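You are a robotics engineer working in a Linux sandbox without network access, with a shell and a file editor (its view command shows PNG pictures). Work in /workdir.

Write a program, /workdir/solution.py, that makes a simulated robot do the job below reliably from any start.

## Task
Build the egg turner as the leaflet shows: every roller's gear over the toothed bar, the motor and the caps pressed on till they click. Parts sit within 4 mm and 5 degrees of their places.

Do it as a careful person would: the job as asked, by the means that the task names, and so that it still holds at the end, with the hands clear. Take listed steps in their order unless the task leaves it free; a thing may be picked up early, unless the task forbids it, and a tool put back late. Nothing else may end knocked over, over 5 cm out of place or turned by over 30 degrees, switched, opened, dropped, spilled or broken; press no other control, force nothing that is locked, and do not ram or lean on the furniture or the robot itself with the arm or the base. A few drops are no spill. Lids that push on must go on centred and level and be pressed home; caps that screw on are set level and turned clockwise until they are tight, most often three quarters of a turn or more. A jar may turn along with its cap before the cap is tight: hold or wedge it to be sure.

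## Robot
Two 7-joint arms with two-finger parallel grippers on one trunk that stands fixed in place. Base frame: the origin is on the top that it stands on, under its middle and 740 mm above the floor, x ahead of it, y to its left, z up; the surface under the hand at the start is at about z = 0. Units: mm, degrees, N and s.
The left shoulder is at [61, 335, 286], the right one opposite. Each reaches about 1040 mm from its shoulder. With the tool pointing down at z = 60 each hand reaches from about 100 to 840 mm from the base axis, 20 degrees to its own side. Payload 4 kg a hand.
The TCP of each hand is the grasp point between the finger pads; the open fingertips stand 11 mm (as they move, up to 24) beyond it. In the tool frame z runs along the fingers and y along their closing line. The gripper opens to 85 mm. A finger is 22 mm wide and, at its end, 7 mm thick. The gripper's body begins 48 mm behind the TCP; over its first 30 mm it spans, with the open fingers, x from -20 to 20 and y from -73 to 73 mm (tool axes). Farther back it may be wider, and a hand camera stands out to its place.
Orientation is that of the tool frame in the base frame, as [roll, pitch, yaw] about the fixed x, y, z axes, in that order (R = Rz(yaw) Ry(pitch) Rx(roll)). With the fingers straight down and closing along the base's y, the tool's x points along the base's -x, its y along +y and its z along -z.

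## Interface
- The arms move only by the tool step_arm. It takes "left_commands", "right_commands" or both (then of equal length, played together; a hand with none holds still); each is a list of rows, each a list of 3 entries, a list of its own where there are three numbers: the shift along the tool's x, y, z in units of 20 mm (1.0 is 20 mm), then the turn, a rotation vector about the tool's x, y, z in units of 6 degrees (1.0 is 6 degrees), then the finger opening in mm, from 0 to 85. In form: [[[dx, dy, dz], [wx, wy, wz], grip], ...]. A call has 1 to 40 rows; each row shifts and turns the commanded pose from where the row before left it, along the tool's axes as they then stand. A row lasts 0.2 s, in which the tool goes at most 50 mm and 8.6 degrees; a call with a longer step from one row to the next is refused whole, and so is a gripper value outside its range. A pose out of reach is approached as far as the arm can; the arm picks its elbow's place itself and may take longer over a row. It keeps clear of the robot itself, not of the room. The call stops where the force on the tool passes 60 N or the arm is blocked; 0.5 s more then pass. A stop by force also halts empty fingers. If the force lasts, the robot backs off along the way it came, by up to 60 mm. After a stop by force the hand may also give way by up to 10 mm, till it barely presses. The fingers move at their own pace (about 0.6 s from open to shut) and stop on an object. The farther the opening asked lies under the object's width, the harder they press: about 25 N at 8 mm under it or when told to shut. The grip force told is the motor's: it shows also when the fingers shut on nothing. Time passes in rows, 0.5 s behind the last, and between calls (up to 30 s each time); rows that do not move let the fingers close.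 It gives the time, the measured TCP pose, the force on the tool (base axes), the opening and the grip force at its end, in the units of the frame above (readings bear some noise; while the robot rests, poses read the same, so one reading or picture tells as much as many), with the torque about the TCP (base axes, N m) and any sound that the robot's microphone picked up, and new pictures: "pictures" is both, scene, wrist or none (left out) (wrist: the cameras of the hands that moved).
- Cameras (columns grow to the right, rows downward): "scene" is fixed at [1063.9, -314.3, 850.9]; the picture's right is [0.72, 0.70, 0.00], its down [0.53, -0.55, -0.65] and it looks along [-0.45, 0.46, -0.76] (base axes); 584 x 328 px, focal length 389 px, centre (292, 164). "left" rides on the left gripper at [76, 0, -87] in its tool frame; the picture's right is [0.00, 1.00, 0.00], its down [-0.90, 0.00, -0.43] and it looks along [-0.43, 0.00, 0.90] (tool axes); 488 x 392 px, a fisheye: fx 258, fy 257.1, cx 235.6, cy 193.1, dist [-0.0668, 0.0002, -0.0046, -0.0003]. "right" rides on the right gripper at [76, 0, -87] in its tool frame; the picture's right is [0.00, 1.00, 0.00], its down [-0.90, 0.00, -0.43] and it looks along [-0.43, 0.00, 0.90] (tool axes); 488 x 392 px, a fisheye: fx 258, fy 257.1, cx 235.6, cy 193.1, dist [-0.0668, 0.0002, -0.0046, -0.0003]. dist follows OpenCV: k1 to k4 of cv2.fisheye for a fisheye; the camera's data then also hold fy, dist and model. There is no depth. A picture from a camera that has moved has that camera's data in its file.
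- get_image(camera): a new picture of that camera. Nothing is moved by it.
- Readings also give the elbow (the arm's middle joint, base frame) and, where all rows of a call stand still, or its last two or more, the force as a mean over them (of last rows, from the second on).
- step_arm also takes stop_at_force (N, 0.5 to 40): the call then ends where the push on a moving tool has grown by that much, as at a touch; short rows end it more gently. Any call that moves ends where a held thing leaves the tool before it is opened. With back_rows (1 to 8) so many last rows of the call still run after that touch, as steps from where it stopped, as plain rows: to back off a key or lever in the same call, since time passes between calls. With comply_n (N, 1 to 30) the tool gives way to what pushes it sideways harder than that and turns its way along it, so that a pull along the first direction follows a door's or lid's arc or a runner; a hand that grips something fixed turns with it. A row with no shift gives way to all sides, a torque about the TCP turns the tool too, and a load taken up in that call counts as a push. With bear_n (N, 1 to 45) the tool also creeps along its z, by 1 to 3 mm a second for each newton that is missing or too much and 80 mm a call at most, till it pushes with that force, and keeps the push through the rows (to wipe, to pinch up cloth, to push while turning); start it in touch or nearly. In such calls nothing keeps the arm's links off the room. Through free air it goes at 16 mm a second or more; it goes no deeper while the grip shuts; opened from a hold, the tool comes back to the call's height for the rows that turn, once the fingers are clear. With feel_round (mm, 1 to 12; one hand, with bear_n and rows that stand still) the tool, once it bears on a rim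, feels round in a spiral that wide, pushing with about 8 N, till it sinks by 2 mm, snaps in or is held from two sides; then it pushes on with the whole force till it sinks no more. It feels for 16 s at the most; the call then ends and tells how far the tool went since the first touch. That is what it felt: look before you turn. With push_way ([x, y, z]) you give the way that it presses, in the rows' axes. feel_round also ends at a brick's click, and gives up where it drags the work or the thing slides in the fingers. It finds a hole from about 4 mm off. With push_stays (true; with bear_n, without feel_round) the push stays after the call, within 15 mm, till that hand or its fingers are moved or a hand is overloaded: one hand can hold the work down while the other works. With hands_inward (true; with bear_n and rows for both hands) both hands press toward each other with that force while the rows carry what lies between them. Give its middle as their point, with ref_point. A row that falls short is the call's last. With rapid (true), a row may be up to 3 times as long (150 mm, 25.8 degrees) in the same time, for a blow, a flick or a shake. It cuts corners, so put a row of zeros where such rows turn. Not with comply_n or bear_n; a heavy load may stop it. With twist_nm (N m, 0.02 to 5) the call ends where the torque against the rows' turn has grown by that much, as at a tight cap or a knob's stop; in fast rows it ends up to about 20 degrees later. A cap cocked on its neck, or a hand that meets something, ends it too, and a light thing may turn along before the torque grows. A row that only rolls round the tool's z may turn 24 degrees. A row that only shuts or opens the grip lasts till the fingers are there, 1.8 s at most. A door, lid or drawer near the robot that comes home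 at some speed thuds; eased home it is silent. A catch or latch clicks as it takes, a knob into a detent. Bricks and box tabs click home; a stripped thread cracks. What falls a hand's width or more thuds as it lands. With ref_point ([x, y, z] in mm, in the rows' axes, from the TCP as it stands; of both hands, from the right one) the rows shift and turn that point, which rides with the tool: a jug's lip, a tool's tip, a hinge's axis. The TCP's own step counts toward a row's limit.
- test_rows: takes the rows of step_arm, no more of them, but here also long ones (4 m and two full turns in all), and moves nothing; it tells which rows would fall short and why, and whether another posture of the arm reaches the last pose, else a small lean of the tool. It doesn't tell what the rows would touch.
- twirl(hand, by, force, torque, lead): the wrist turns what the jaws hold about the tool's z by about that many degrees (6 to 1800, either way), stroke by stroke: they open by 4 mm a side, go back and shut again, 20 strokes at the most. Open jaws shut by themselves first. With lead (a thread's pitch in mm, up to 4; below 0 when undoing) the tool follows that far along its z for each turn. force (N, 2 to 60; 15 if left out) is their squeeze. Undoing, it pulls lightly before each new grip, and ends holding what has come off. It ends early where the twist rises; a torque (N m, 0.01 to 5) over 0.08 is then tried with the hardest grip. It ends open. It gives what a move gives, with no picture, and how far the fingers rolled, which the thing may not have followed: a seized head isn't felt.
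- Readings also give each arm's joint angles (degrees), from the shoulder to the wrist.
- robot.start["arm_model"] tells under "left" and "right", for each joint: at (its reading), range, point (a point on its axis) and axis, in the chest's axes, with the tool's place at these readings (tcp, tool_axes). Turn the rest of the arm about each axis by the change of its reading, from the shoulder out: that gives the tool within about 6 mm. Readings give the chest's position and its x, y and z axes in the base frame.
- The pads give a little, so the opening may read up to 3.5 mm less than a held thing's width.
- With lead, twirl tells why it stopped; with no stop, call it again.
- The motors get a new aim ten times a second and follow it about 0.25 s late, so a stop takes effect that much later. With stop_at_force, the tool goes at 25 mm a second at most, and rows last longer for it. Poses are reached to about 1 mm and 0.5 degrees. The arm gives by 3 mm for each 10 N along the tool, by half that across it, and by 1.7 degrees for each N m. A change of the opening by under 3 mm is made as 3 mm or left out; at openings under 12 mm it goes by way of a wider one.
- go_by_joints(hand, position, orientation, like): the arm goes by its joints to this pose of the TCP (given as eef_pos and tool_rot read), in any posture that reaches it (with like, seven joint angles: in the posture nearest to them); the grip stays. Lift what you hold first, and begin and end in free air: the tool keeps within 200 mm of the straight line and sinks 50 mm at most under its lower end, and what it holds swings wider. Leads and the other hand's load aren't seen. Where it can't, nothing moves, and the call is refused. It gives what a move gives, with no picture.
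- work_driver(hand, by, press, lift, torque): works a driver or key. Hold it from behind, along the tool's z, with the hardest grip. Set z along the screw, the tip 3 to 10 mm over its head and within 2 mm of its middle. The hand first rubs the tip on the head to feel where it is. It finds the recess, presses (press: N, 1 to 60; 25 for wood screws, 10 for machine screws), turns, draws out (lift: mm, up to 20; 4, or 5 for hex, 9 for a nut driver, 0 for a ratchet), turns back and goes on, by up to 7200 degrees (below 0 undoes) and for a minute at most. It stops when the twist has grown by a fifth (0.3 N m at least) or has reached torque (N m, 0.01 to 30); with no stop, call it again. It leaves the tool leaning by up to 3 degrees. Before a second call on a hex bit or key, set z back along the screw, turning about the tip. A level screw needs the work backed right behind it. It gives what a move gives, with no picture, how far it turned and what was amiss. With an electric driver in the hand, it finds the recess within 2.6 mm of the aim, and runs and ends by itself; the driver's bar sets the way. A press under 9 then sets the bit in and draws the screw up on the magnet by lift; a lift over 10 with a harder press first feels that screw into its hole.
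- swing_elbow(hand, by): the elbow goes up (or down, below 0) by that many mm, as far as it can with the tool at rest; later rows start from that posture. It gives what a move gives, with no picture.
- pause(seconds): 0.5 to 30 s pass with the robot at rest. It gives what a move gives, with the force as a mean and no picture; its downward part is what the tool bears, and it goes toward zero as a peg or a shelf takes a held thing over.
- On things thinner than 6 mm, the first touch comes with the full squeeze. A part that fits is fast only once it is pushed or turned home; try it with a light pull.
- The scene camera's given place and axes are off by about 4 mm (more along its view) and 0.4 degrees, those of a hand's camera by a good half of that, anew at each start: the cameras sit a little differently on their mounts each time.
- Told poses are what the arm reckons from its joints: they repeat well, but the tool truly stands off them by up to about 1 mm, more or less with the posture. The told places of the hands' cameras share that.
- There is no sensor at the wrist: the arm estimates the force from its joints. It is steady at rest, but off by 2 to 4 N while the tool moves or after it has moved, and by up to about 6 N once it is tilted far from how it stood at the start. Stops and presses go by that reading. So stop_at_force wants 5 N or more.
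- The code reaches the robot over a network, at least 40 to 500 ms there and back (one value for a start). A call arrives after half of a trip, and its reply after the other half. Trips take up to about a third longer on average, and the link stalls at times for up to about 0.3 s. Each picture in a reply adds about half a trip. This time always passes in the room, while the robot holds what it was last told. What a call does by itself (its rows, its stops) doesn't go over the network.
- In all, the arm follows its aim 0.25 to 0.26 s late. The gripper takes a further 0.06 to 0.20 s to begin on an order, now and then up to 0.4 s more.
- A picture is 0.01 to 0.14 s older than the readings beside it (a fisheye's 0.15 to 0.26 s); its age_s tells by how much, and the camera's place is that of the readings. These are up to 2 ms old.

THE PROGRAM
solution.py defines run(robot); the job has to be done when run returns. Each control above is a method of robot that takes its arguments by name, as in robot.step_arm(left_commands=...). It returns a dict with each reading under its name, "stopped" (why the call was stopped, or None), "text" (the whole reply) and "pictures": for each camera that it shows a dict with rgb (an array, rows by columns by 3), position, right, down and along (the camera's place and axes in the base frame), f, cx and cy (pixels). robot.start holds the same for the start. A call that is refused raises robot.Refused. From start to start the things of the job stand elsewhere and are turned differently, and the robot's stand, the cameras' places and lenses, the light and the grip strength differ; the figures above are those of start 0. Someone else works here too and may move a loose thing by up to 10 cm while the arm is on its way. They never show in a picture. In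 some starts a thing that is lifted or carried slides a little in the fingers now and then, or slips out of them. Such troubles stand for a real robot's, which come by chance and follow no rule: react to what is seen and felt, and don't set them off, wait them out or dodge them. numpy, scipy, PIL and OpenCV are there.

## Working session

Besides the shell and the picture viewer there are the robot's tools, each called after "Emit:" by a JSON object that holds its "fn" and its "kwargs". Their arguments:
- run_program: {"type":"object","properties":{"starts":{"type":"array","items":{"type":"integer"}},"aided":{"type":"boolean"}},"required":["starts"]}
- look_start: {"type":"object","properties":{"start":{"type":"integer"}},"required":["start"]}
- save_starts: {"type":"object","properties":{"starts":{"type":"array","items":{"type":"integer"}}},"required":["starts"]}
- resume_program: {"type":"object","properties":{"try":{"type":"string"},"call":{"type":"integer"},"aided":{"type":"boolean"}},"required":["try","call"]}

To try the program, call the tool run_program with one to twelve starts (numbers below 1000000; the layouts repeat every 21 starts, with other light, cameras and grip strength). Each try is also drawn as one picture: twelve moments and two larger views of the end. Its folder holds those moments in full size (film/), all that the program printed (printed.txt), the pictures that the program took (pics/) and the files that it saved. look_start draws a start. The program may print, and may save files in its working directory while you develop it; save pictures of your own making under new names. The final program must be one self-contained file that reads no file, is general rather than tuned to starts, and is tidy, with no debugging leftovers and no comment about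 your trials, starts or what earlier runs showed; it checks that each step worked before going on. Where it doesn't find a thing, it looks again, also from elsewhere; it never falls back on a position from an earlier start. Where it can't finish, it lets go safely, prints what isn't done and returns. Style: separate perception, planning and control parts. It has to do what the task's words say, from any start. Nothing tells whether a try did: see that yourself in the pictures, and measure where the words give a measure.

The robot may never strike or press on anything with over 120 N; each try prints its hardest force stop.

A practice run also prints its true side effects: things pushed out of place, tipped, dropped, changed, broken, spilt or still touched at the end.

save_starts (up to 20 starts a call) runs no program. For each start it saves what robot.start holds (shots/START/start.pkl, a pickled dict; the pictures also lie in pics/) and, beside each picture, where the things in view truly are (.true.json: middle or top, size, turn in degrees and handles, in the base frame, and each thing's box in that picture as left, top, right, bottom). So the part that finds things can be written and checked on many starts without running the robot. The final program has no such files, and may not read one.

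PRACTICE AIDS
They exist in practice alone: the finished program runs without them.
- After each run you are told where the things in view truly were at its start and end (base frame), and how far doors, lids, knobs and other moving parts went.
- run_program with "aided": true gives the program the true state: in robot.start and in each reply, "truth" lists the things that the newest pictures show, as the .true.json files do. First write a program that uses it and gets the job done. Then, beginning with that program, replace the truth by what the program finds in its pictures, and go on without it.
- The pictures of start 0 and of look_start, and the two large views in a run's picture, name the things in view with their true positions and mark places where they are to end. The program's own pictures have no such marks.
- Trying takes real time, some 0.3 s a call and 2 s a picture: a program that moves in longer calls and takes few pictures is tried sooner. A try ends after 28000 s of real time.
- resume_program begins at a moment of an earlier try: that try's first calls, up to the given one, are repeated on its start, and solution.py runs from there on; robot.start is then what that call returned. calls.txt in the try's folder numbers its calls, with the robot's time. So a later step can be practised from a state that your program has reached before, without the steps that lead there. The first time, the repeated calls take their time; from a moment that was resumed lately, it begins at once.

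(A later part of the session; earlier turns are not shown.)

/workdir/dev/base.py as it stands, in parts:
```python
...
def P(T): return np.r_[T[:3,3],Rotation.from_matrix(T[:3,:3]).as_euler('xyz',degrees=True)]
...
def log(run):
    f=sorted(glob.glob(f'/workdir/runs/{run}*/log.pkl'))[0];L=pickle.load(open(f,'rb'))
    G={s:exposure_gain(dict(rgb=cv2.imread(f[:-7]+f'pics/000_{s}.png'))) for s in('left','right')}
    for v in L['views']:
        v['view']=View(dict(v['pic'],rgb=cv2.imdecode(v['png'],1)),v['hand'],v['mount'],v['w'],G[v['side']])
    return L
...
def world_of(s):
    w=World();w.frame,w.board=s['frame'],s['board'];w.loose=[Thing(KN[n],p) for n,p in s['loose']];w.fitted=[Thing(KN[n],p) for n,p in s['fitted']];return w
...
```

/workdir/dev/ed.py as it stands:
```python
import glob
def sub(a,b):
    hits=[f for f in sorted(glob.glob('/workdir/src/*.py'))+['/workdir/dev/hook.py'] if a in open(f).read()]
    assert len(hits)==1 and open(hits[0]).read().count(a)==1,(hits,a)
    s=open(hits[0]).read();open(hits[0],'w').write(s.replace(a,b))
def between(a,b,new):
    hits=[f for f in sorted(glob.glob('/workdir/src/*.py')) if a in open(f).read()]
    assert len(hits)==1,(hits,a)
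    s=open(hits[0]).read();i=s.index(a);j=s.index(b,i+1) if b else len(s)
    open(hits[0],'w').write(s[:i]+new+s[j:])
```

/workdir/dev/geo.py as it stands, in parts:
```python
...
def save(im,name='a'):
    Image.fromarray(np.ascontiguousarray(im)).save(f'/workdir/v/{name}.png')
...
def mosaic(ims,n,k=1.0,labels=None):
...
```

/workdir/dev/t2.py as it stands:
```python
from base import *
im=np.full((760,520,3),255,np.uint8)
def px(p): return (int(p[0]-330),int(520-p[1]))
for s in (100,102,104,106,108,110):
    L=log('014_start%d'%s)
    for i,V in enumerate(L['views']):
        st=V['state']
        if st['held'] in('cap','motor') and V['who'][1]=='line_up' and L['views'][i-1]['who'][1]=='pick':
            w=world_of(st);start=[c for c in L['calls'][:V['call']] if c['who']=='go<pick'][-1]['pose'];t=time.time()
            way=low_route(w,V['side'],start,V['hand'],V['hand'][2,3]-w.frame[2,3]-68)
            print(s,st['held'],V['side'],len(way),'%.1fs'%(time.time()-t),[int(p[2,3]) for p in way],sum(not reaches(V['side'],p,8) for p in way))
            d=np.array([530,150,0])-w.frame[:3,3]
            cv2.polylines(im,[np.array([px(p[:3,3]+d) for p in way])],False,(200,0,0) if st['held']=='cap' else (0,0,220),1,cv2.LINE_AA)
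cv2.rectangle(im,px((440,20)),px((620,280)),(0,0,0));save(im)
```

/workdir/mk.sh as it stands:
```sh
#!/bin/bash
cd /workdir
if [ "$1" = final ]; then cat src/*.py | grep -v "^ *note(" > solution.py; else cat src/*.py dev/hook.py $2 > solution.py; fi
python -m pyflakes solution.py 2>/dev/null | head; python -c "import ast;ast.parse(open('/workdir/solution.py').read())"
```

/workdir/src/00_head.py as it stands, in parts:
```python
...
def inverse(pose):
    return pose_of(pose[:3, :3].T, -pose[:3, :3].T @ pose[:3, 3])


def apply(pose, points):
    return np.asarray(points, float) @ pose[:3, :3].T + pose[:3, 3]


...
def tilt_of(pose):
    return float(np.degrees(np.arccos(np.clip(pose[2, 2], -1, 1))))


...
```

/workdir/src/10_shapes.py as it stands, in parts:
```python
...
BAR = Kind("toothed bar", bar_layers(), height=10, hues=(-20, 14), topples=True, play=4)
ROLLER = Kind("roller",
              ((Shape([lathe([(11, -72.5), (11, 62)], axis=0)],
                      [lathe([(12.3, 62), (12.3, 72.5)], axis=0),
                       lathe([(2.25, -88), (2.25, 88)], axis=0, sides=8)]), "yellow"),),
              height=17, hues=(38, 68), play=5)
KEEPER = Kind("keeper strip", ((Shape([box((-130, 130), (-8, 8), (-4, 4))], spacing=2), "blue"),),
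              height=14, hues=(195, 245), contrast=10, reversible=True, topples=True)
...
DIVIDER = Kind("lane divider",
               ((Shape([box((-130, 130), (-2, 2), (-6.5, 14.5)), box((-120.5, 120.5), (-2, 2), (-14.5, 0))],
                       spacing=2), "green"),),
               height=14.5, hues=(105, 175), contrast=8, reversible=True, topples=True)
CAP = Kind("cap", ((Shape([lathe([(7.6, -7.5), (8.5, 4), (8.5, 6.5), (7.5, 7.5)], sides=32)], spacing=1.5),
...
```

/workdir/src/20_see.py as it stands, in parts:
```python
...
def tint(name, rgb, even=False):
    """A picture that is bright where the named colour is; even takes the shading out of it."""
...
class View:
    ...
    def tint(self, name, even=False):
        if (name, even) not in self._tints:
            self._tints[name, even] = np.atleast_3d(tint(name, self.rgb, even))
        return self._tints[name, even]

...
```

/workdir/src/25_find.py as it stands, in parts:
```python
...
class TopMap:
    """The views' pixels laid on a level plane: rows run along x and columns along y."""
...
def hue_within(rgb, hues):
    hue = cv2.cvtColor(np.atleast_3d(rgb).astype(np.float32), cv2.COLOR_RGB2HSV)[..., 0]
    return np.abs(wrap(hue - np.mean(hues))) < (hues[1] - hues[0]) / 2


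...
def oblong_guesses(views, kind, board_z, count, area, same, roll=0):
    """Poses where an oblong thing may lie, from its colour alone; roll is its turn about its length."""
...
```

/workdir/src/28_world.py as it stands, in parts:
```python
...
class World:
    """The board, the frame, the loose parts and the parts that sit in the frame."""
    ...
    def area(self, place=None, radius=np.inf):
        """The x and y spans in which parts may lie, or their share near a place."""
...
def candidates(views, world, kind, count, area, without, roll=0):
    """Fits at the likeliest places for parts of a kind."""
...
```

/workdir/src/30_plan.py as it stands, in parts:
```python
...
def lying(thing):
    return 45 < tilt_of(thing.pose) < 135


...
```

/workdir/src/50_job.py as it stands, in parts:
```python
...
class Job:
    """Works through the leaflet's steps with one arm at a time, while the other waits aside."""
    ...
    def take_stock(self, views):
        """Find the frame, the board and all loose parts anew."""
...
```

```bash
cd /workdir; cat src/25_find.py src/28_world.py
```

```text
# ======================================================================================
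# Perception: finding things
# ======================================================================================

WORK_AREA = ((385, 880), (-420, 700))
BOARD_SURROUNDS = (-180, 215)   # along x from the board's middle: from the leaflet to past the table's edge


class TopMap:
    """The views' pixels laid on a level plane: rows run along x and columns along y."""

    def __init__(self, views, z, cell, area=WORK_AREA, hidden=()):
        self.cell, self.z, self.origin = cell, z, np.array([area[0][0], area[1][0]], float)
        x, y = np.meshgrid(*(np.arange(low, high, cell) for low, high in area), indexing="ij")
        points = np.stack([x, y, np.full(x.shape, z)], -1).reshape(-1, 3)
        rgb, best = np.zeros((len(points), 3), np.float32), np.zeros(len(points))
        self.eyes = np.zeros((len(points), 3))
        for view in views:
            sight = points - view.eye
            sharpness = -sight[:, 2] / (sight * sight).sum(1)
            take = np.nonzero(sharpness > best)[0]
            take = take[view.shows(points[take], hidden, slack=-1000)]
            rgb[take] = view.sample(view.rgb, view.project(points[take]))
            best[take], self.eyes[take] = sharpness[take], view.eye
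        self.rgb, self.seen = rgb.reshape(*x.shape, 3), (best > 0).reshape(x.shape)
        self.eyes = self.eyes.reshape(*x.shape, 3)

    def place(self, row, column):
        return np.r_[self.origin + self.cell * np.array([row, column]), self.z]

    def blurred(self, image, radius):
        return cv2.GaussianBlur(image.astype(np.float32), (0, 0), radius / self.cell)

    def moved(self, image, offset):
        """The image as read at an offset (mm) from each cell."""
        move = np.float32([[1, 0, -offset[1] / self.cell], [0, 1, -offset[0] / self.cell]])
        return cv2.warpAffine(image, move, image.shape[::-1], borderMode=cv2.BORDER_REPLICATE)

    def spots(self, image, radius, ring, rank=0):
        """How much a round spot is brighter than its ring, leaving out the rank brightest parts of that."""
        soft = self.blurred(image, radius / 2)
        around = [self.moved(soft, ring * heading(angle)) for angle in range(0, 360, 30)]
        return soft - np.sort(around, axis=0)[-1 - rank]

    def peaks(self, score, spacing, count):
        """The best places of a score that lie apart, with their cells."""
        score, found = np.where(self.seen, score, -np.inf), []
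        rows, columns = np.indices(score.shape)
        while len(found) < count and score.max() > 0:
            cell = np.unravel_index(score.argmax(), score.shape)
            found.append((self.place(*cell), cell))
            score[np.hypot(rows - cell[0], columns - cell[1]) < spacing / self.cell] = -np.inf
        return found


def heading(angle):
    return np.array([np.cos(np.radians(angle)), np.sin(np.radians(angle))])


def hue_within(rgb, hues):
    hue = cv2.cvtColor(np.atleast_3d(rgb).astype(np.float32), cv2.COLOR_RGB2HSV)[..., 0]
    return np.abs(wrap(hue - np.mean(hues))) < (hues[1] - hues[0]) / 2


def rectangle_scores(top, image, length, width, yaws):
    """For each cell: how well a rectangle there stands out from a band around it, and at which yaw."""
    rows, columns = image.shape
    span = int(np.hypot(rows, columns)) + 2
    layers = np.dstack([image * top.seen, top.seen]).astype(np.float32)
    best, best_yaw = np.zeros(image.shape, np.float32), np.zeros(image.shape)
    band = np.clip(width, 6, 12)

    def total(turned, grow):
        size = [2 * int(round(max(0, side / 2 + grow) / top.cell)) + 1 for side in (width, length)]
        return cv2.boxFilter(turned, -1, size, normalize=False, borderType=cv2.BORDER_CONSTANT), np.prod(size)

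    for yaw in yaws:
        matrix = cv2.getRotationMatrix2D((columns / 2, rows / 2), -yaw, 1)
        matrix[:, 2] += (span - columns) / 2, (span - rows) / 2
        turned = cv2.warpAffine(layers, matrix, (span, span))
        inside, cells = total(turned, 0)
        outside = total(turned, band + 2)[0] - total(turned, 2)[0]
        if width > 4 * band:
            core, core_cells = total(turned, -band)
            inside, cells = inside - core, cells - core_cells
        score = inside[..., 0] / (inside[..., 1] + 1) - outside[..., 0] / (outside[..., 1] + 1)
        score *= np.clip(inside[..., 1] / cells, 0, 1) ** (3 if width > 4 * band else 0.5)
        score = cv2.warpAffine(score, matrix, (columns, rows), flags=cv2.WARP_INVERSE_MAP | cv2.INTER_LINEAR)
        best_yaw[score > best], best = yaw, np.maximum(best, score)
    return best, best_yaw


def ways_round(kind, pose):
    """The poses that put an oblong thing's body in the same place as this one."""
    turns = itertools.product((0,) if kind.reversible else (0, 180), (0, 180) if on_side(pose) else (0,))
    return [pose @ flat(*kind.middle, yaw) @ turn("x", roll) @ shift(*-kind.middle) for yaw, roll in turns]


def oblong_guesses(views, kind, board_z, count, area, same, roll=0):
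    """Poses where an oblong thing may lie, from its colour alone; roll is its turn about its length."""
    length, width, _ = np.ptp(apply(turn("x", roll), kind.body), axis=0)
    top = TopMap(views, board_z + kind.height + kind.middle[2], 4 if width > 50 else 2.5, area, same)
    image = tint(kind.colour, top.rgb, even=True)
    if kind.hues:
        image = np.maximum(image, 0) * hue_within(top.rgb, kind.hues)
    yaws = np.arange(-20, 21, 1.0) if kind is BOARD else np.arange(-90, 90, 2.0 if length > 200 else 3.0)
    score, yaw = rectangle_scores(top, image, length, max(width, 7), yaws)
    guesses = []
    for _ in range(count):
        for place, cell in top.peaks(score, 1, 1):
            centre = flat(*place, yaw[cell])
            guesses.append(ways_round(kind, centre @ turn("x", roll) @ shift(*-kind.middle)))
            cells = np.stack(np.indices(score.shape), -1) * top.cell + top.origin
            local = (cells - place[:2]) @ centre[:2, :2]
            score[(np.abs(local) < (0.8 * length, width / 2 + 12)).all(-1)] = 0
    return guesses


def motor_guesses(views, board_z, count, area, scene):
    """Poses where a brass spot stands between two dark screws."""
    top = TopMap(views, board_z + MOTOR_TOP, 1.0, area, scene)
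    brass = top.spots(tint("yellow", top.rgb), 3.5, 13) * (top.blurred(top.seen, 5) > 0.9)
    brass = cv2.dilate(np.maximum(brass, 0), cv2.getStructuringElement(cv2.MORPH_ELLIPSE, (17, 17)))
    light = top.rgb.mean(-1) + 30
    screw = cv2.dilate(np.maximum(top.spots(-np.log(light), 2, 4.5, rank=4), 0), np.ones((3, 3)))
    yaws = np.arange(-90, 90, 3)
    offsets = [apply(turn("z", yaw), SCREWS[0])[:2] for yaw in yaws]
    pairs = np.array([top.blurred(np.minimum(top.moved(screw, o), top.moved(screw, -o)), 1) for o in offsets])
    return [[flat(*place, yaws[pairs[:, cell[0], cell[1]].argmax()]) @ shift(z=-MOTOR_TOP)]
            for place, cell in top.peaks(brass * (pairs.max(0) + 0.1), 25, count)]


def cap_guesses(views, board_z, count, area, scene):
    """Places of small dark things, sharply edged all round, that belong to no known thing."""
    found = []
    for view in views:
        near = [(max(low, middle - 220), min(high, middle + 220)) for (low, high), middle in zip(area, view.eye)]
        if min(high - low for low, high in near) < 30:
            continue
        top = TopMap([view], board_z + 7, 1.0, near, scene)
        clear = cv2.erode(top.seen.astype(np.float32), np.ones((7, 7)))
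        light = top.blurred(np.log(np.maximum(-tint("soot", top.rgb), 0) + 40), 0.8)
        steps = []
        for angle in np.arange(0, 360, 22.5):
            way = heading(angle)
            rise = (top.moved(light, 1.8 * way) - top.moved(light, -1.8 * way)) * clear
            steps.append(np.max([top.moved(rise, radius * way) for radius in (7.5, 9, 10.5, 12)], axis=0))
        score = np.sort(steps, axis=0)[3:8].mean(0) * clear
        found += [(place, float(score[cell])) for place, cell in top.peaks(top.blurred(score, 1), 15, count)]
    kept = []
    for place, score in sorted(found, key=lambda item: -item[1]):
        if all(np.linalg.norm(place - other) > 15 for other, _ in kept):
            kept.append((place, score))
    return kept[:count]


# ======================================================================================
# Perception: what is where
# ======================================================================================

@dataclasses.dataclass(eq=False)
class Thing:
    kind: Kind
    pose: np.ndarray            # in the base frame; once fitted, in the frame's own coordinates
    seat: np.ndarray = None     # the place in the frame that it fills
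    disturbed: bool = False     # whether the robot has had it in hand, so that it comes next
    covered: float = np.inf     # where along its length the other hand holds it


class World:
    """The board, the frame, the loose parts and the parts that sit in the frame."""

    def __init__(self):
        self.board = self.frame = None
        self.loose, self.fitted = [], []

    @property
    def level(self):
        """The height of the board's top."""
        return BOARD_THICKNESS if self.frame is None else self.frame[2, 3] - 1.0

    def area(self, place=None, radius=np.inf):
        """The x and y spans in which parts may lie, or their share near a place."""
        spans = np.array(WORK_AREA, float)
        if self.board is not None:
            spans[0] = self.board[0, 3] + np.array(BOARD_SURROUNDS)
        if place is not None:
            spans = np.clip(np.add.outer(place[:2], (-radius, radius)), spans[:, :1], spans[:, 1:])
        return spans

    def spare(self, kind):
        return [thing for thing in self.loose if thing.kind is kind]

    def in_frame(self, kind):
        return [thing for thing in self.fitted if thing.kind is kind]

    def fit(self, thing, seat):
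        self.loose.remove(thing)
        self.fitted.append(thing)
        thing.pose = thing.seat = seat

    def unfit(self, thing, pose):
        self.fitted.remove(thing)
        self.loose.append(thing)
        thing.pose, thing.seat = pose, None

    def scene(self, without=None, kind=None):
        """The shapes and poses of what stands on the board, or of one kind of it."""
        things = [(t, t.pose) for t in self.loose] + [(t, self.frame @ t.pose) for t in self.fitted]
        scene = [(t.kind.shape, pose) for t, pose in things if t is not without and kind in (None, t.kind)]
        if kind is None and self.frame is not None and without is not FRAME:
            scene.append((FRAME.shape, self.frame))
        if kind is None and self.board is not None:
            scene.append((RESTS, self.board))
        return scene

    def obstacles(self, without=None):
        table = (TABLE_SHAPE, shift(z=self.level - BOARD_THICKNESS))
        return self.scene(without) + [(BOARD.shape, self.board), table]

    def ground(self, places, without=None):
        """The height of whatever lies at these (x, y) places."""
        obstacles, down = self.obstacles(without), np.array([[0.0, 0.0, -1.0]])
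        return np.array([200 - min(shape.cast(pose, np.r_[place[:2], 200], down)[0] for shape, pose in obstacles)
                         for place in places])


def brightness(views, pose, points):
    """The mean brightness that the views show at some points of a thing; nan if none shows them."""
    points, seen = apply(pose, points), []
    for view in views:
        seen += list(view.sample(view.rgb, view.project(points[view.shows(points)])).mean(-1))
    return np.mean(seen) if seen else np.nan


def gear_first(views, pose):
    """Of a roller's two ways round, the one whose gear looks the darker."""
    other = pose @ flat(-10.5, 0, 0, 180)
    gear = [(x, y, 11.5) for x in (65, 67, 69) for y in (-4, 0, 4)]
    return other if brightness(views, other, gear) < brightness(views, pose, gear) else pose


def closed_end_first(views, pose):
    """Of a lying cap's two ways round, the one that has the groove under its head."""
    def groove(candidate):
        angles = np.radians(np.arange(-40, 41, 10))
        rings = [[(-8.2 * np.cos(a), 8.2 * np.sin(a), z) for a in angles] for z in (1.3, 3.3, 5.0)]
        before, middle, head = (np.log(brightness(views, candidate, ring) + 10) for ring in rings)
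        return before + head - 2 * middle

    other = pose @ turn("x", 180)
    return other if groove(other) > groove(pose) else pose


def hole_up(views, pose):
    """Whether a standing cap shows its hole."""
    rings = [[(*(radius * heading(a)), 7.5) for a in range(0, 360, 30)] for radius in (1.5, 5.5)]
    return brightness(views, pose, rings[0]) < 0.6 * brightness(views, pose, rings[1])


def resting(world, kind, pose, eye, without):
    """The pose moved along the line of sight to where it would lie on what is below it."""
    length = kind.shape.high[0] if kind not in (CAP, MOTOR) else 0.0
    along = np.linspace(-length, length, 27 if length else 1)
    lowest = -apply(pose_of(pose[:3, :3], (0, 0, 0)), kind.shape.corners)[:, 2].min()
    sight, pitch = (pose[:3, 3] - eye) / (pose[2, 3] - eye[2]), 0.0
    for _ in range(2):
        ground = world.ground(apply(pose, np.outer(along, (1, 0, 0))), without)
        pitches = np.linspace(-20, 20, 81) if length else np.zeros(1)
        heights = (ground + np.outer(np.tan(np.radians(pitches)), along)).max(1) + 1e-3 * np.abs(pitches)
        pitch = pitches[heights.argmin()]
        pose = shift(*(sight * (heights.min() + lowest - pose[2, 3]))) @ pose
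    return pose @ nudge(np.r_[0, 0, 0, pitch * np.cross(pose[2, :3], (1, 0, 0))])


def best_of(fits):
    return max(fits, key=lambda fit: fit.score)


def fit_cap(views, world, place, without=None):
    """Fit a cap near a place: standing, upside down or lying, on each level that it may rest on there."""
    scene, eye, fits = world.scene(without), views[-1].eye, []
    sight = (place - eye) / (place[2] - eye[2])
    ring = [place[:2] + radius * heading(angle) for radius in (3, 8) for angle in range(0, 360, 60)]
    grounds = np.sort(world.ground(ring, without))
    for ground in grounds[np.diff(grounds, prepend=-np.inf) > 3]:
        upright, flat_out = (place + sight * (ground + rise - place[2]) for rise in (CAP.height, 8.3))
        standing = fit_outline(views, CAP, flat(*upright), (5, 5, 1, 0.01, 0.01, 0.01), scene, (5, 3, 2, 1.5))
        fits.append(dataclasses.replace(standing, support=standing.support + 0.05))
        fits += [fit_outline(views, CAP, flat(*flat_out, yaw) @ turn("y", 90), (1, 5, 5, 15, 0.01, 0.01),
                             scene, (5, 3, 2, 1.5)) for yaw in range(0, 180, 30)]
    fit = max(fits, key=lambda fit: fit.support * min(1.0, fit.seen / 20))
    if tilt_of(fit.pose) > 45:
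        return dataclasses.replace(fit, pose=closed_end_first(views, fit.pose))
    return dataclasses.replace(fit, pose=fit.pose @ turn("y", 180 * hole_up(views, fit.pose)))


def as_it_lies(pose, slack):
    """A slack along, across and up, and in roll, pitch and yaw, put into the axes of a part that may be on its side."""
    return np.take(slack, (0, 2, 1, 3, 5, 4)) if on_side(pose) else slack


def fit_loose(views, world, kind, guesses, without=None, tilting=3.0):
    """The best fit of a loose part, begun from each guess. A level fit is preferred."""
    if kind is CAP:
        return best_of([fit_cap(views, world, guess[:3, 3], without) for guess in guesses])
    slack = (6, 6, 2, 8, 8, 8) if kind is MOTOR else (10, 10, 4, 3 if on_side(guesses[0]) else 0.1, tilting, 5)
    reaches = (5, 4, 3, 2, 1.5) if kind is MOTOR else (8, 5, 3, 2, 1.5)
    scene = world.scene(without)
    fit = best_of([fit_outline(views, kind, guess, as_it_lies(guess, slack), scene, reaches) for guess in guesses])
    level = flat(*fit.pose[:3, 3], yaw_of(fit.pose)) @ turn("x", 90 * round(fit.pose[2, 1]))
    if np.linalg.norm(six_of(inverse(level) @ fit.pose)) < (8 if on_side(level) else 6):
        level = fit_outline(views, kind, level, as_it_lies(level, (3, 3, 3, 0.01, 0.01, 3)), scene, (3, 2, 1.5))
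        fit = level if level.support > fit.support - 0.06 else fit
    return dataclasses.replace(fit, pose=gear_first(views, fit.pose)) if kind is ROLLER else fit


def convincing(fit):
    return fit.support > 0.55 and fit.seen >= 20


def certain(fit):
    return convincing(fit) and fit.support > 0.7 and fit.ends >= 0.4


def clear_cut(fit):
    return certain(fit) and fit.support > 0.85 and fit.ends > 0.7


def candidates(views, world, kind, count, area, without, roll=0):
    """Fits at the likeliest places for parts of a kind."""
    scene = world.scene(without)
    if kind is CAP:
        groups = [[flat(*place)] for place, _ in cap_guesses(views, world.level, count + 3, area, scene)]
    elif kind is MOTOR:
        groups = [[pose @ turn("z", yaw) for yaw in (0, 45, 90, 135)]
                  for pose, in motor_guesses(views, world.level, 3, area, scene)]
    else:
        groups = oblong_guesses(views, kind, world.level, count + 1, area, world.scene(without, kind), roll)
    for guesses in groups:
        eye = min((view.eye for view in views), key=lambda e: np.linalg.norm(e - guesses[0][:3, 3]))
        near = [view for view in views if np.linalg.norm((view.eye - guesses[0][:3, 3])[:2]) < 0.9 * view.eye[2]]
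        fit = fit_loose(near or views, world, kind, guesses, without, tilting=0.3)
        if not clear_cut(fit) and kind is not CAP:
            lowered = [resting(world, kind, guess, eye, without) for guess in guesses]
            fit = best_of([fit, fit_loose(near or views, world, kind, lowered, without)])
        if roll and convincing(fit):
            fit = best_of([fit, fit_loose(near or views, world, kind, ways_round(kind, fit.pose), without)])
        yield fit


def search(views, world, kind, count, area, without=None):
    """Fits of up to count parts of a kind that aren't yet known, the best first."""
    fits, found = list(candidates(views, world, kind, count, area, without)), []
    if kind.topples and sum(map(clear_cut, fits)) < count:
        fits += candidates(views, world, kind, count, area, without, roll=90)
    for fit in sorted(filter(convincing, fits), key=lambda fit: -fit.score):
        others = [pose for _, pose in world.scene(without, kind)] + [other.pose for other in found]
        if all(np.linalg.norm(fit.pose[:3, 3] - pose[:3, 3]) > 12 for pose in others):
            found.append(fit)
    return found[:count]


def refind(views, world, thing):
    """A loose part's fit where it was last seen, or near there; None if the views don't show it."""
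    fit = fit_loose(views, world, thing.kind, [thing.pose], thing)
    if clear_cut(fit) or (certain(fit) and not thing.kind.topples):
        return fit
    area = world.area(thing.pose[:3, 3], 130 + thing.kind.shape.high[0])
    fit = best_of([fit] + search(views, world, thing.kind, 1, area, thing))
    return fit if convincing(fit) else None


def confirm(views, last, world, thing):
    """A part's pose from all the views, if the last of them still shows it there; else None."""
    slack = as_it_lies(thing.pose, (2, 2, 1, 0.01, 0.01, 0.01 if thing.kind is CAP else 1))
    scene = world.scene(thing)
    if fit_outline([last], thing.kind, thing.pose, slack, scene, (4, 2, 1.5)).score < 0.55:
        return None
    return fit_outline(views + [last], thing.kind, thing.pose, slack, scene, (3, 2, 1.5)).pose


def fallen(world, thing):
    """Where a part that has left the hand may have come to lie."""
    pose = flat(*thing.pose[:3, 3], yaw_of(thing.pose))
    return resting(world, thing.kind, pose, pose[:3, 3] + (0, 0, 100), thing)


def fit_seated(views, world, thing):
    """The fit of a part that should sit in the frame, but may have stayed high at one end or at both."""
    slack = (1, 1, 1.5, 0.01, 0.01, 0.01) if thing.kind is CAP else (2, 1, 2, 0.01, 1, 0.5)
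    return fit_outline(views, thing.kind, world.frame @ thing.pose, slack, world.scene(thing), (5, 3, 2, 1.5))


def fit_slider(views, world, thing):
    """The fit of a part that can only have slid along its length."""
    guesses = [world.frame @ thing.pose @ shift(x=x) for x in (0, -5, 5)]
    return best_of([fit_outline(views, thing.kind, guess, (4, 0.5, 0.3, 0.01, 0.01, 0.2), world.scene(thing),
                                (4, 2, 1.5)) for guess in guesses])


def sits(world, thing, fit):
    """Whether a fit shows a part in its seat."""
    shifts = end_shifts(thing.kind, fit.pose, world.frame @ thing.seat)
    return convincing(fit) and max(np.hypot(*shifts.T[:2]).max(), np.abs(shifts[:, 2]).max()) < thing.kind.play


def slid_along(world, thing, fit):
    """A fitted part's pose in the frame, with the shift along the frame that a fit shows."""
    return shift(x=(inverse(world.frame) @ fit.pose)[0, 3] - thing.seat[0, 3]) @ thing.seat


def end_shifts(kind, pose, seat):
    ends = [(x, 0, 0) for x in (kind.shape.low[0], kind.shape.high[0])]
    return apply(pose, ends) - apply(seat, ends)


def offset(kind, pose, seat):
    """How far the worse end of a part is from where it belongs."""
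    return float(np.linalg.norm(end_shifts(kind, pose, seat), axis=1).max())


def overhang(kind, pose, seat):
    """How far the higher end of a part is over its seat."""
    return float(end_shifts(kind, pose, seat)[:, 2].max())


def find_base(views, world, kind):
    """The pose of the frame or of the board, or None."""
    last = world.frame if kind is FRAME else world.board
    guesses = [] if last is None else [last]
    guesses += oblong_guesses(views, kind, world.level, 1, WORK_AREA, ())[0]
    slack = (15, 15, 3 if kind is FRAME else 0.01, 0.01, 0.01, 5)
    fits = []
    for guess in guesses:
        fitted = [(thing.kind.shape, guess @ thing.pose) for thing in world.fitted]
        fits.append(fit_outline(views, kind, guess, slack, fitted if kind is FRAME else world.scene(),
                                (12, 8, 5, 3, 2, 1.5)))
    return best_of(fits).pose if convincing(best_of(fits)) else None


def track_frame(views, world, held):
    """The frame's fit near where it stood."""
    return fit_outline(views, FRAME, world.frame, (3, 3, 0.3, 0.01, 0.01, 1.5), world.scene(FRAME) + held,
                       (6, 4, 2, 1.5))


def fit_held(view, kind, expected, scene):
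    """How a part sits between the pads, and whether it has slid there: they leave it free in their plane.

    How wide a long part looks depends on what is behind it, so its ends have the say.
    """
    sideways, upright = (int(np.argmax(np.abs(expected[row, :3]))) for row in (1, 2))
    slack = np.array([1.2, 1.2, 1.2, 0.2, 0.2, 0.2])
    slack[upright], slack[sideways], slack[3 + sideways] = 0.8, 0.3, 0.8
    flanks, pitching = (1.0, 1.0) if kind in (CAP, MOTOR) else (0.1, 3.0)
    if kind is CAP:
        kind = dataclasses.replace(kind, layers=((kind.shape, "any"),), contrast=15)
    kind = dataclasses.replace(kind, tolerance=1.2)
    fit, slid = fit_outline([view], kind, view.hand @ expected, slack, scene, (6, 4, 3, 2, 1.5), flanks), False
    if fit.support < 0.8 or fit.ends < 0.6:
        slack[:3], slack[sideways], slack[3 + sideways] = 3.0, 0.3, pitching
        pitches = (0,) if fit.support > 0.6 else (0, -8, 8, -20, 20)
        slides = [shift(z=20) @ turn("y", pitch) @ shift(x, 0, z - 20) @ expected
                  for pitch in pitches for x, z in ((0, 0), (0, 5), (-7, 0), (7, 0))]
        wide = best_of([fit_outline([view], kind, view.hand @ pose, slack, scene, flanks=flanks) for pose in slides])
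        if wide.score > fit.score + 0.15:
            fit, slid = wide, True
    return dataclasses.replace(fit, pose=inverse(view.hand) @ fit.pose), slid
```

```bash
cd /workdir/dev; cat hook.py; cat > t.py <<'E'
from base import *
L=log('014_start100')
for i,V in enumerate(L['views']):
    if V['state']['held'] in ('cap','motor') : print(i,V['who'],L['views'][i-1]['who'],V['call'],[c['who'] for c in L['calls'][V['call']-4:V['call']+1]])
E
python t.py | head -8
```

```text
# ---- dev logging ----
import pickle as _pk, traceback as _tb, time as _tm, sys as _sys, io as _io
_LOG=dict(views=[],calls=[],truth=[],events=[])
_view=Arm.view;_read=Arm._read;_run=run;_J=[None]
def _state():
    j=_J[0]
    if j is None: return None
    w=j.world
    return dict(frame=w.frame,board=w.board,loose=[(t.kind.name,t.pose) for t in w.loose],fitted=[(t.kind.name,t.pose) for t in w.fitted],held=j.held and j.held.kind.name,hold=j.hold)
def _v(s):
    v=_view(s);p=s.reply['pictures'][s.side];f=_sys._getframe(2);who=[]
    while f and len(who)<3:
        if not f.f_code.co_name.startswith('<'): who.append(f.f_code.co_name)
        f=f.f_back
    _LOG['views'].append(dict(side=s.side,hand=s.pose,mount=s.mount,w=s.opening,pic={k:x for k,x in p.items() if k!='rgb'},png=cv2.imencode('.png',np.asarray(p['rgb']))[1],who=who,state=_state(),call=len(_LOG['calls']),truth=s.reply.get('truth')))
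    return v
def _r(s,r):
    _read(s,r)
    if r is not s.robot.start: _LOG['calls'].append(dict(side=s.side,t=r['time'],pose=s.pose,aim=getattr(s,'_goal',None),w=s.opening,f=s.force,q=s.joints,stopped=r['stopped'],text=r['text'],who=_sys._getframe(3).f_code.co_name+'<'+_sys._getframe(4).f_code.co_name))
_mv=Arm.move
def _m(s,*way,**k):
    s._goal=way[-1] if way else s.pose
    return _mv(s,*way,**k)
Arm.move=_m;Arm.view=_v;Arm._read=_r
_init=Job.__init__
def _i(s,robot): _init(s,robot);_J[0]=s
Job.__init__=_i
def _wrap(name):
    f=getattr(Job,name)
    def g(s,*a,**k):
        m=a[0] if a else None
        d='%s %s cost %.1f %s'%(m.side,m.thing.kind.name,m.grasp.cost,np.round(m.thing.pose[:3,3])) if isinstance(m,Move) else ''
        print('[c%d v%d t%.0f] %s %s'%(len(_LOG['calls']),len(_LOG['views']),_LOG['calls'][-1]['t'] if _LOG['calls'] else 0,name,d))
        return f(s,*a,**k)
    setattr(Job,name,g)
for _n in ('pick','set_down','hand_over','survey','recover'):
    if hasattr(Job,_n): _wrap(_n)
def note(*a):
    print('  '+' '.join('%.2f/%.2f/%d'%(x.support,x.ends,x.seen) if isinstance(x,Fit) else '%.1f'%x if isinstance(x,float) else str(x) for x in a))
def run(robot):
    np.set_printoptions(precision=1,suppress=True,linewidth=170);t=_tm.process_time()
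    try: _run(robot)
    except Exception: _tb.print_exc(file=_sys.stdout)
    _LOG['end']=_state();_pk.dump(_LOG,open('log.pkl','wb'));print('cpu %.0f'%(_tm.process_time()-t));print(' '*2000)
84 ['line_up', 'lower', 'insert'] ['pick', 'g', 'advance'] 168 ['feel<grip', 'grip<pick', 'go<pick', 'go<travel', 'go<lower']
88 ['line_up', 'lower', 'insert'] ['pick', 'g', 'advance'] 182 ['feel<grip', 'grip<pick', 'go<pick', 'go<travel', 'go<lower']
92 ['line_up', 'lower', 'insert'] ['pick', 'g', 'advance'] 196 ['feel<grip', 'grip<pick', 'go<pick', 'go<travel', 'go<lower']
96 ['line_up', 'lower', 'insert'] ['pick', 'g', 'advance'] 210 ['feel<grip', 'grip<pick', 'go<pick', 'go<travel', 'go<lower']
100 ['line_up', 'lower', 'insert'] ['pick', 'g', 'advance'] 224 ['feel<grip', 'grip<pick', 'go<pick', 'go<travel', 'go<lower']
```

```bash
cd /workdir/dev; sed -i "s/V\['who'\]\[1\]=='line_up' and L\['views'\]\[i-1\]\['who'\]\[1\]=='pick'/V['who'][0]=='line_up' and L['views'][i-1]['who'][0]=='pick'/" t2.py; python t2.py | cut -c1-170 | head -32
```

```text
100 cap left 13 0.0s [96, 96, 96, 104, 104, 104, 104, 104, 104, 104, 104, 104, 107] 0
100 cap left 8 0.0s [95, 95, 95, 95, 103, 103, 103, 106] 0
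100 cap left 10 0.0s [96, 96, 96, 96, 96, 104, 104, 104, 104, 107] 0
100 cap left 6 0.0s [96, 101, 103, 103, 103, 106] 0
100 motor left 9 0.0s [86, 114, 114, 114, 114, 114, 114, 111, 114] 0
102 cap left 19 0.0s [100, 100, 100, 91, 91, 91, 100, 100, 100, 101, 102, 102, 102, 102, 102, 102, 102, 102, 105] 0
102 cap left 8 0.0s [90, 90, 99, 99, 101, 101, 101, 104] 0
102 cap left 21 0.0s [91, 91, 91, 105, 105, 105, 105, 91, 91, 91, 100, 100, 100, 102, 102, 102, 102, 102, 102, 102, 105] 0
102 cap right 15 0.0s [104, 104, 104, 107, 107, 107, 107, 107, 104, 104, 104, 104, 104, 104, 106] 0
102 motor left 16 0.0s [86, 86, 86, 86, 86, 100, 100, 115, 115, 115, 115, 115, 115, 115, 113, 116] 0
104 cap left 15 0.0s [91, 91, 91, 91, 91, 102, 102, 102, 102, 102, 102, 102, 102, 102, 106] 0
104 cap left 12 0.0s [91, 91, 91, 91, 91, 100, 100, 100, 102, 102, 102, 105] 0
104 cap left 14 0.0s [93, 93, 93, 93, 102, 104, 104, 104, 104, 104, 104, 104, 104, 107] 0
104 cap left 10 0.0s [94, 94, 94, 94, 103, 103, 105, 105, 105, 108] 0
104 motor left 21 0.0s [84, 84, 84, 84, 113, 113, 113, 113, 113, 113, 113, 113, 113, 113, 113, 113, 113, 113, 110, 110, 113] 0
106 cap left 20 0.0s [100, 100, 100, 100, 90, 90, 90, 99, 99, 99, 101, 101, 101, 101, 101, 101, 101, 101, 101, 105] 0
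106 cap left 9 0.0s [91, 91, 100, 100, 100, 102, 102, 102, 105] 0
106 cap left 17 0.0s [91, 91, 91, 91, 91, 91, 91, 103, 103, 103, 103, 103, 103, 103, 103, 103, 106] 0
106 cap left 7 0.0s [93, 93, 93, 102, 104, 104, 107] 0
106 motor left 9 0.0s [84, 84, 98, 113, 113, 113, 113, 111, 114] 0
108 cap left 14 0.0s [94, 94, 94, 94, 104, 104, 104, 104, 104, 104, 104, 104, 104, 107] 0
108 cap left 13 0.0s [94, 94, 94, 94, 94, 94, 101, 101, 101, 103, 103, 103, 107] 0
108 cap left 19 0.0s [94, 94, 94, 94, 94, 94, 97, 107, 107, 107, 107, 107, 107, 106, 94, 102, 104, 104, 107] 0
108 cap right 6 0.0s [94, 103, 105, 105, 105, 108] 0
108 motor left 19 0.0s [85, 85, 111, 114, 114, 114, 114, 114, 99, 114, 114, 114, 114, 114, 114, 114, 114, 111, 114] 0
110 cap left 19 0.0s [101, 101, 101, 101, 92, 92, 101, 101, 101, 101, 103, 103, 103, 103, 103, 103, 103, 103, 106] 0
110 cap left 12 0.0s [93, 93, 93, 93, 93, 93, 93, 93, 104, 104, 104, 107] 0
110 cap right 15 0.1s [91, 91, 91, 91, 91, 91, 91, 91, 91, 91, 91, 103, 103, 103, 106] 0
110 cap right 7 0.0s [93, 93, 102, 104, 104, 104, 107] 0
110 motor left 12 0.0s [100, 100, 115, 115, 115, 115, 115, 115, 115, 115, 112, 115] 0
```

View /workdir/v/a.png

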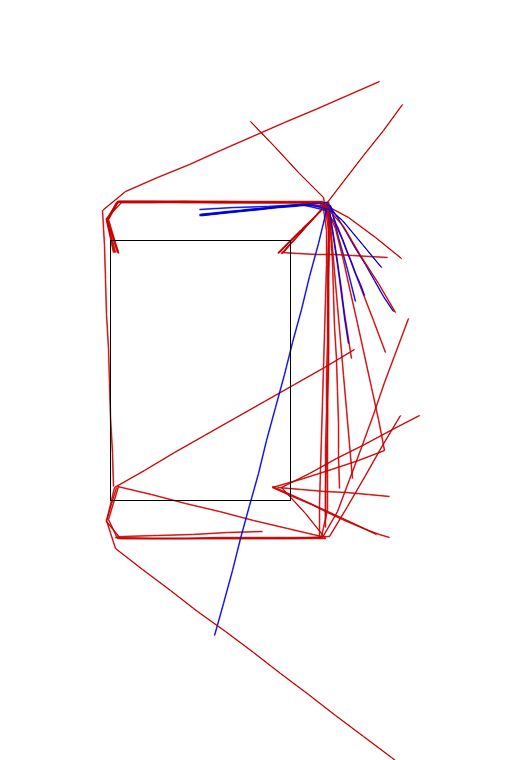

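```bash
cd /workdir/dev; cat > t.py <<'E'
from base import *
import sys
for s in map(int,sys.argv[1:]):
    L=log('014_start%d'%s)
    V=[v for v in L['views'][:12] if v['who'][0]=='look_over']
    later=[v for v in L['views'][12:] if v['who'][0]=='examine'][0]
    M={v['side']:v['mount'] for v in L['views']}
    views=[]
    for v in V: v['view'].mount=M[v['side']];views.append(v['view'])
    j=Job.__new__(Job);j.world=World();j.world.frame=later['state']['frame'];t=time.time()
    j.take_stock(views)
    old=later['state']['loose'];out=[]
    for th in j.world.loose:
        d=min([np.linalg.norm(th.pose[:3,3]-p[:3,3]) for n,p in old if n==th.kind.name] or [999])
        if d>2 or (lying(th) and th.kind.topples): out.append((th.kind.name,round(d),round(tilt_of(th.pose))))
    print(s,len(j.world.loose),len(old),out,'%.0fs'%(time.time()-t))
E
python t.py 100 101 102 103 104 105 > /tmp/a & python t.py 106 107 108 109 110 111 > /tmp/b; wait; cat /tmp/a /tmp/b
```

```text
100 17 17 [] 48s
101 17 17 [] 44s
102 17 17 [] 49s
103 17 17 [('roller', 9, 5)] 46s
104 17 17 [('roller', 2, 0), ('lane divider', 51, 0)] 51s
105 17 17 [('lane divider', 18, 90)] 41s
106 17 17 [] 48s
107 17 17 [] 46s
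108 17 17 [] 46s
109 17 17 [] 47s
110 17 17 [] 40s
111 17 16 [('motor', 999, 18)] 43s
```

```bash
cd /workdir/dev; cat > t.py <<'E'
from base import *
import sys
for s in map(int,sys.argv[1:]):
    L=log('014_start%d'%s)
    V=[v for v in L['views'][:12] if v['who'][0]=='look_over']
    later=[v for v in L['views'][12:] if v['who'][0]=='examine'][0]
    M={v['side']:v['mount'] for v in L['views']}
    views=[]
    for v in V: v['view'].mount=M[v['side']];views.append(v['view'])
    w=world_of(later['state']);w.loose=[t for t in w.loose if t.kind in (BAR,ROLLER,KEEPER)]
    for roll in (0,90):
        for f in candidates(views,w,DIVIDER,2,w.area(),None,roll): print(s,roll,P(f.pose),'%.2f %.2f %d'%(f.support,f.ends,f.seen),'%.2f'%f.score)
    print('old',[P(p) for n,p in later['state']['loose'] if 'divider' in n])
    print('picked',[P(p) for v in L['views'] if v['who'][0]=='pick' for n,p in v['state']['loose'] if 'divider' in n][-3:])
E
python t.py 104 > /tmp/a & python t.py 105 > /tmp/b; wait; cat /tmp/a /tmp/b; grep -n "def score" -B12 -A6 ../src/20_see.py
```

```text
104 0 [580.33 578.43  22.56  -0.    -0.    -0.06] 0.99 1.00 562 1.29
104 0 [631.88 532.5   23.16   0.    -0.    -0.03] 0.72 0.23 530 0.79
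104 0 [788.3  578.02  24.36   0.    -0.     0.17] 0.27 0.56 176 0.44
104 90 [586.34 590.2    9.94 -90.    -0.    -0.03] 0.62 0.20 547 0.68
104 90 [732.24 599.95  16.11 -90.     0.    14.75] 0.08 0.00 253 0.08
104 90 [632.65 520.48  39.54 -97.32   0.23  -0.03] 0.53 0.23 579 0.60
old [array([580.33, 578.43,  22.56,  -0.  ,  -0.  ,  -0.06]), array([580.5 , 532.5 ,  23.15,   0.  ,  -0.  ,  -0.07])]
picked [array([580.33, 578.43,  22.56,  -0.  ,  -0.  ,  -0.06]), array([580.26, 531.27,  24.56,   0.  ,   0.  ,  -0.12]), array([580.65, 577.14,  24.29,   0.  ,  -0.  ,  -0.16])]
105 0 [579.7  579.01  22.09   0.    -0.     0.22] 0.97 1.00 565 1.27
105 0 [630.93 533.73  21.73   0.    -0.     0.39] 0.67 0.16 558 0.72
105 0 [785.9  579.5   23.46   0.    -0.     0.28] 0.27 0.25 183 0.35
105 90 [579.87 567.16  36.07 -90.    -0.     0.24] 0.63 0.30 580 0.72
105 90 [719.01 567.37  36.66 -90.    -0.     0.28] 0.34 0.00 485 0.34
105 90 [579.86 521.69  37.58 -97.51  -0.44   0.22] 0.52 0.25 580 0.60
old [array([579.7 , 579.01,  22.09,   0.  ,  -0.  ,   0.22]), array([638.79, 533.7 ,  21.85,   0.  ,  -0.  ,   0.36])]
picked [array([580.55, 578.39,  24.16,   0.  ,   0.  ,   0.2 ]), array([638.79, 533.7 ,  21.85,   0.  ,  -0.  ,   0.36]), array([581.05, 532.37,  24.05,   0.  ,   0.  ,   0.19])]
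171-        change = np.linalg.solve(normal, slope.T @ (weight * miss) - state / slack ** 2)
172-    return state + change
173-
174-
175-@dataclasses.dataclass
176-class Fit:
177-    pose: np.ndarray
178-    seen: int = 0               # how many outline points were expected in the pictures
179-    support: float = 0.0        # the share of them that the pictures bear out
180-    ends: float = 0.0           # that share among the points at the shape's ends
181-
182-    @property
183:    def score(self):
184-        return (self.support + 0.3 * self.ends) * min(1.0, self.seen / 20)
185-
186-
187-def fit_outline(views, kind, guess, slack, scene=(), reaches=(8, 5, 3, 2, 1.5), flanks=1.0):
188-    """Move a shape till its outline lies on the edges in the views.
189-
```

```bash
cd /workdir/dev; cat > t.py <<'E'
from base import *
ims=[]
for s in (104,105):
    L=log('014_start%d'%s)
    V=[v for v in L['views'][:12] if v['who'][0]=='look_over']
    M={v['side']:v['mount'] for v in L['views']}
    views=[]
    for v in V: v['view'].mount=M[v['side']];views.append(v['view'])
    top=TopMap(views,27,1.0,((400,800),(440,660)))
    im=np.maximum(tint('green',top.rgb,even=True),0)*hue_within(top.rgb,DIVIDER.hues)
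    ims+=[np.clip(top.rgb,0,255).astype(np.uint8),np.dstack([np.clip(im*4,0,255).astype(np.uint8)]*3)]
save(mosaic(ims,4))
E
python t.py
```

```text
(no output)
```

View /workdir/v/a.png

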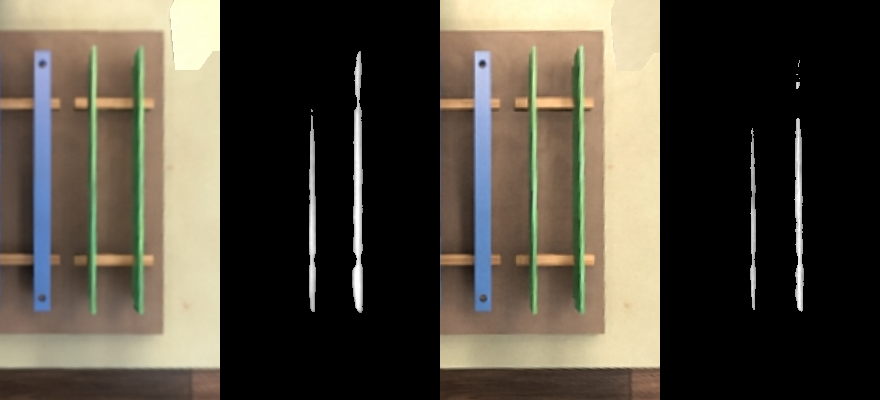

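```bash
cd /workdir/dev; cat > e.py <<'E'
from ed import *
sub('''        fits += candidates(views, world, kind, count, area, without, roll=90)
''','''        fits += filter(certain, candidates(views, world, kind, count, area, without, roll=90))
''')
E
python e.py; cat > t.py <<'E'
from base import *
import sys,os
runs=sorted(os.path.basename(os.path.dirname(f)) for f in glob.glob('/workdir/runs/0[12]*/log.pkl'))
runs=[r for r in runs if r[:3] in('013','014','020')][int(sys.argv[1])::2]
for r in runs:
    L=log(r+'/../'+r) if 0 else log(r+'/.')
    V=[v for v in L['views'][:12] if v['who'][0]=='look_over']
    later=[v for v in L['views'][12:] if v['who'][0]=='examine'][0]
    M={v['side']:v['mount'] for v in L['views']}
    views=[]
    for v in V: v['view'].mount=M[v['side']];views.append(v['view'])
    w=world_of(later['state']);w.loose=[t for t in w.loose if t.kind in (BAR,ROLLER,KEEPER)]
    out=[]
    for h in (105,85):
        K=dataclasses.replace(DIVIDER,hues=(h,175))
        g=oblong_guesses(views,K,w.level,2,w.area(),[])
        out.append([np.round(apply(inverse(w.board),x[0][:3,3])[:2]).astype(int).tolist() for x in g])
    print(r,*out)
E
sed -i "s#f=sorted(glob.glob(f'/workdir/runs/{run}\*/log.pkl'))\[0\]#f=(glob.glob(f'/workdir/runs/{run}/log.pkl') or sorted(glob.glob(f'/workdir/runs/{run}*/log.pkl')))[0]#" base.py; sed -i "s#log(r+'/../'+r) if 0 else log(r+'/.')#log(r)#" t.py
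python t.py 0 > /tmp/a & python t.py 1 > /tmp/b; wait; cat /tmp/a /tmp/b
```

```text
013_start11 [[0, 398], [0, 353]] [[0, 398], [0, 353]]
013_start15 [[0, 400], [2, 352]] [[0, 400], [0, 352]]
013_start20 [[0, 401], [0, 353]] [[0, 401], [0, 353]]
013_start35 [[0, 397], [0, 352]] [[0, 397], [0, 352]]
013_start39 [[0, 398], [3, 353]] [[0, 398], [0, 353]]
013_start7 [[0, 398], [0, 353]] [[0, 398], [0, 353]]
014_start100 [[2, 397], [5, 352]] [[2, 397], [2, 352]]
014_start102 [[1, 399], [1, 352]] [[1, 399], [1, 352]]
014_start104 [[0, 397], [47, 352]] [[0, 397], [2, 352]]
014_start106 [[-1, 397], [-1, 352]] [[-1, 397], [-1, 352]]
014_start108 [[2, 398], [2, 353]] [[2, 398], [0, 353]]
014_start110 [[4, 397], [4, 352]] [[2, 397], [2, 352]]
020_start105 [[3, 400], [0, 352]] [[0, 400], [3, 352]]
020_start111 [[0, 398], [2, 353]] [[0, 398], [2, 353]]
020_start2029 [[-1, 400], [1, 352]] [[-1, 400], [1, 352]]
013_start12 [[1, 397], [1, 352]] [[1, 397], [1, 352]]
013_start17 [[2, 400], [2, 353]] [[0, 400], [2, 355]]
013_start29 [[2, 401], [2, 353]] [[0, 401], [2, 353]]
013_start37 [[2, 352], [4, 400]] [[2, 352], [2, 400]]
013_start6 [[0, 400], [0, 353]] [[0, 400], [0, 353]]
013_start9 [[2, 400], [2, 353]] [[-1, 400], [2, 353]]
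014_start101 [[3, 400], [3, 352]] [[0, 400], [0, 352]]
014_start103 [[2, 398], [2, 353]] [[0, 398], [2, 353]]
014_start105 [[3, 400], [48, 352]] [[0, 400], [3, 352]]
014_start107 [[-1, 401], [2, 353]] [[1, 401], [-1, 353]]
014_start109 [[-2, 400], [1, 355]] [[-2, 400], [1, 355]]
014_start111 [[-1, 400], [-1, 352]] [[-1, 400], [-1, 352]]
020_start108 [[3, 398], [0, 353]] [[3, 398], [0, 353]]
020_start2005 [[0, 400], [0, 352]] [[0, 400], [-2, 352]]
020_start2057 [[-1, 400], [-1, 352]] [[-1, 400], [-1, 352]]
```

```bash
cd /workdir; sed -i 's/hues=(105, 175)/hues=(85, 175)/' src/10_shapes.py; ./mk.sh dev dev/drop_hook.py
```

```text
(no output)
```

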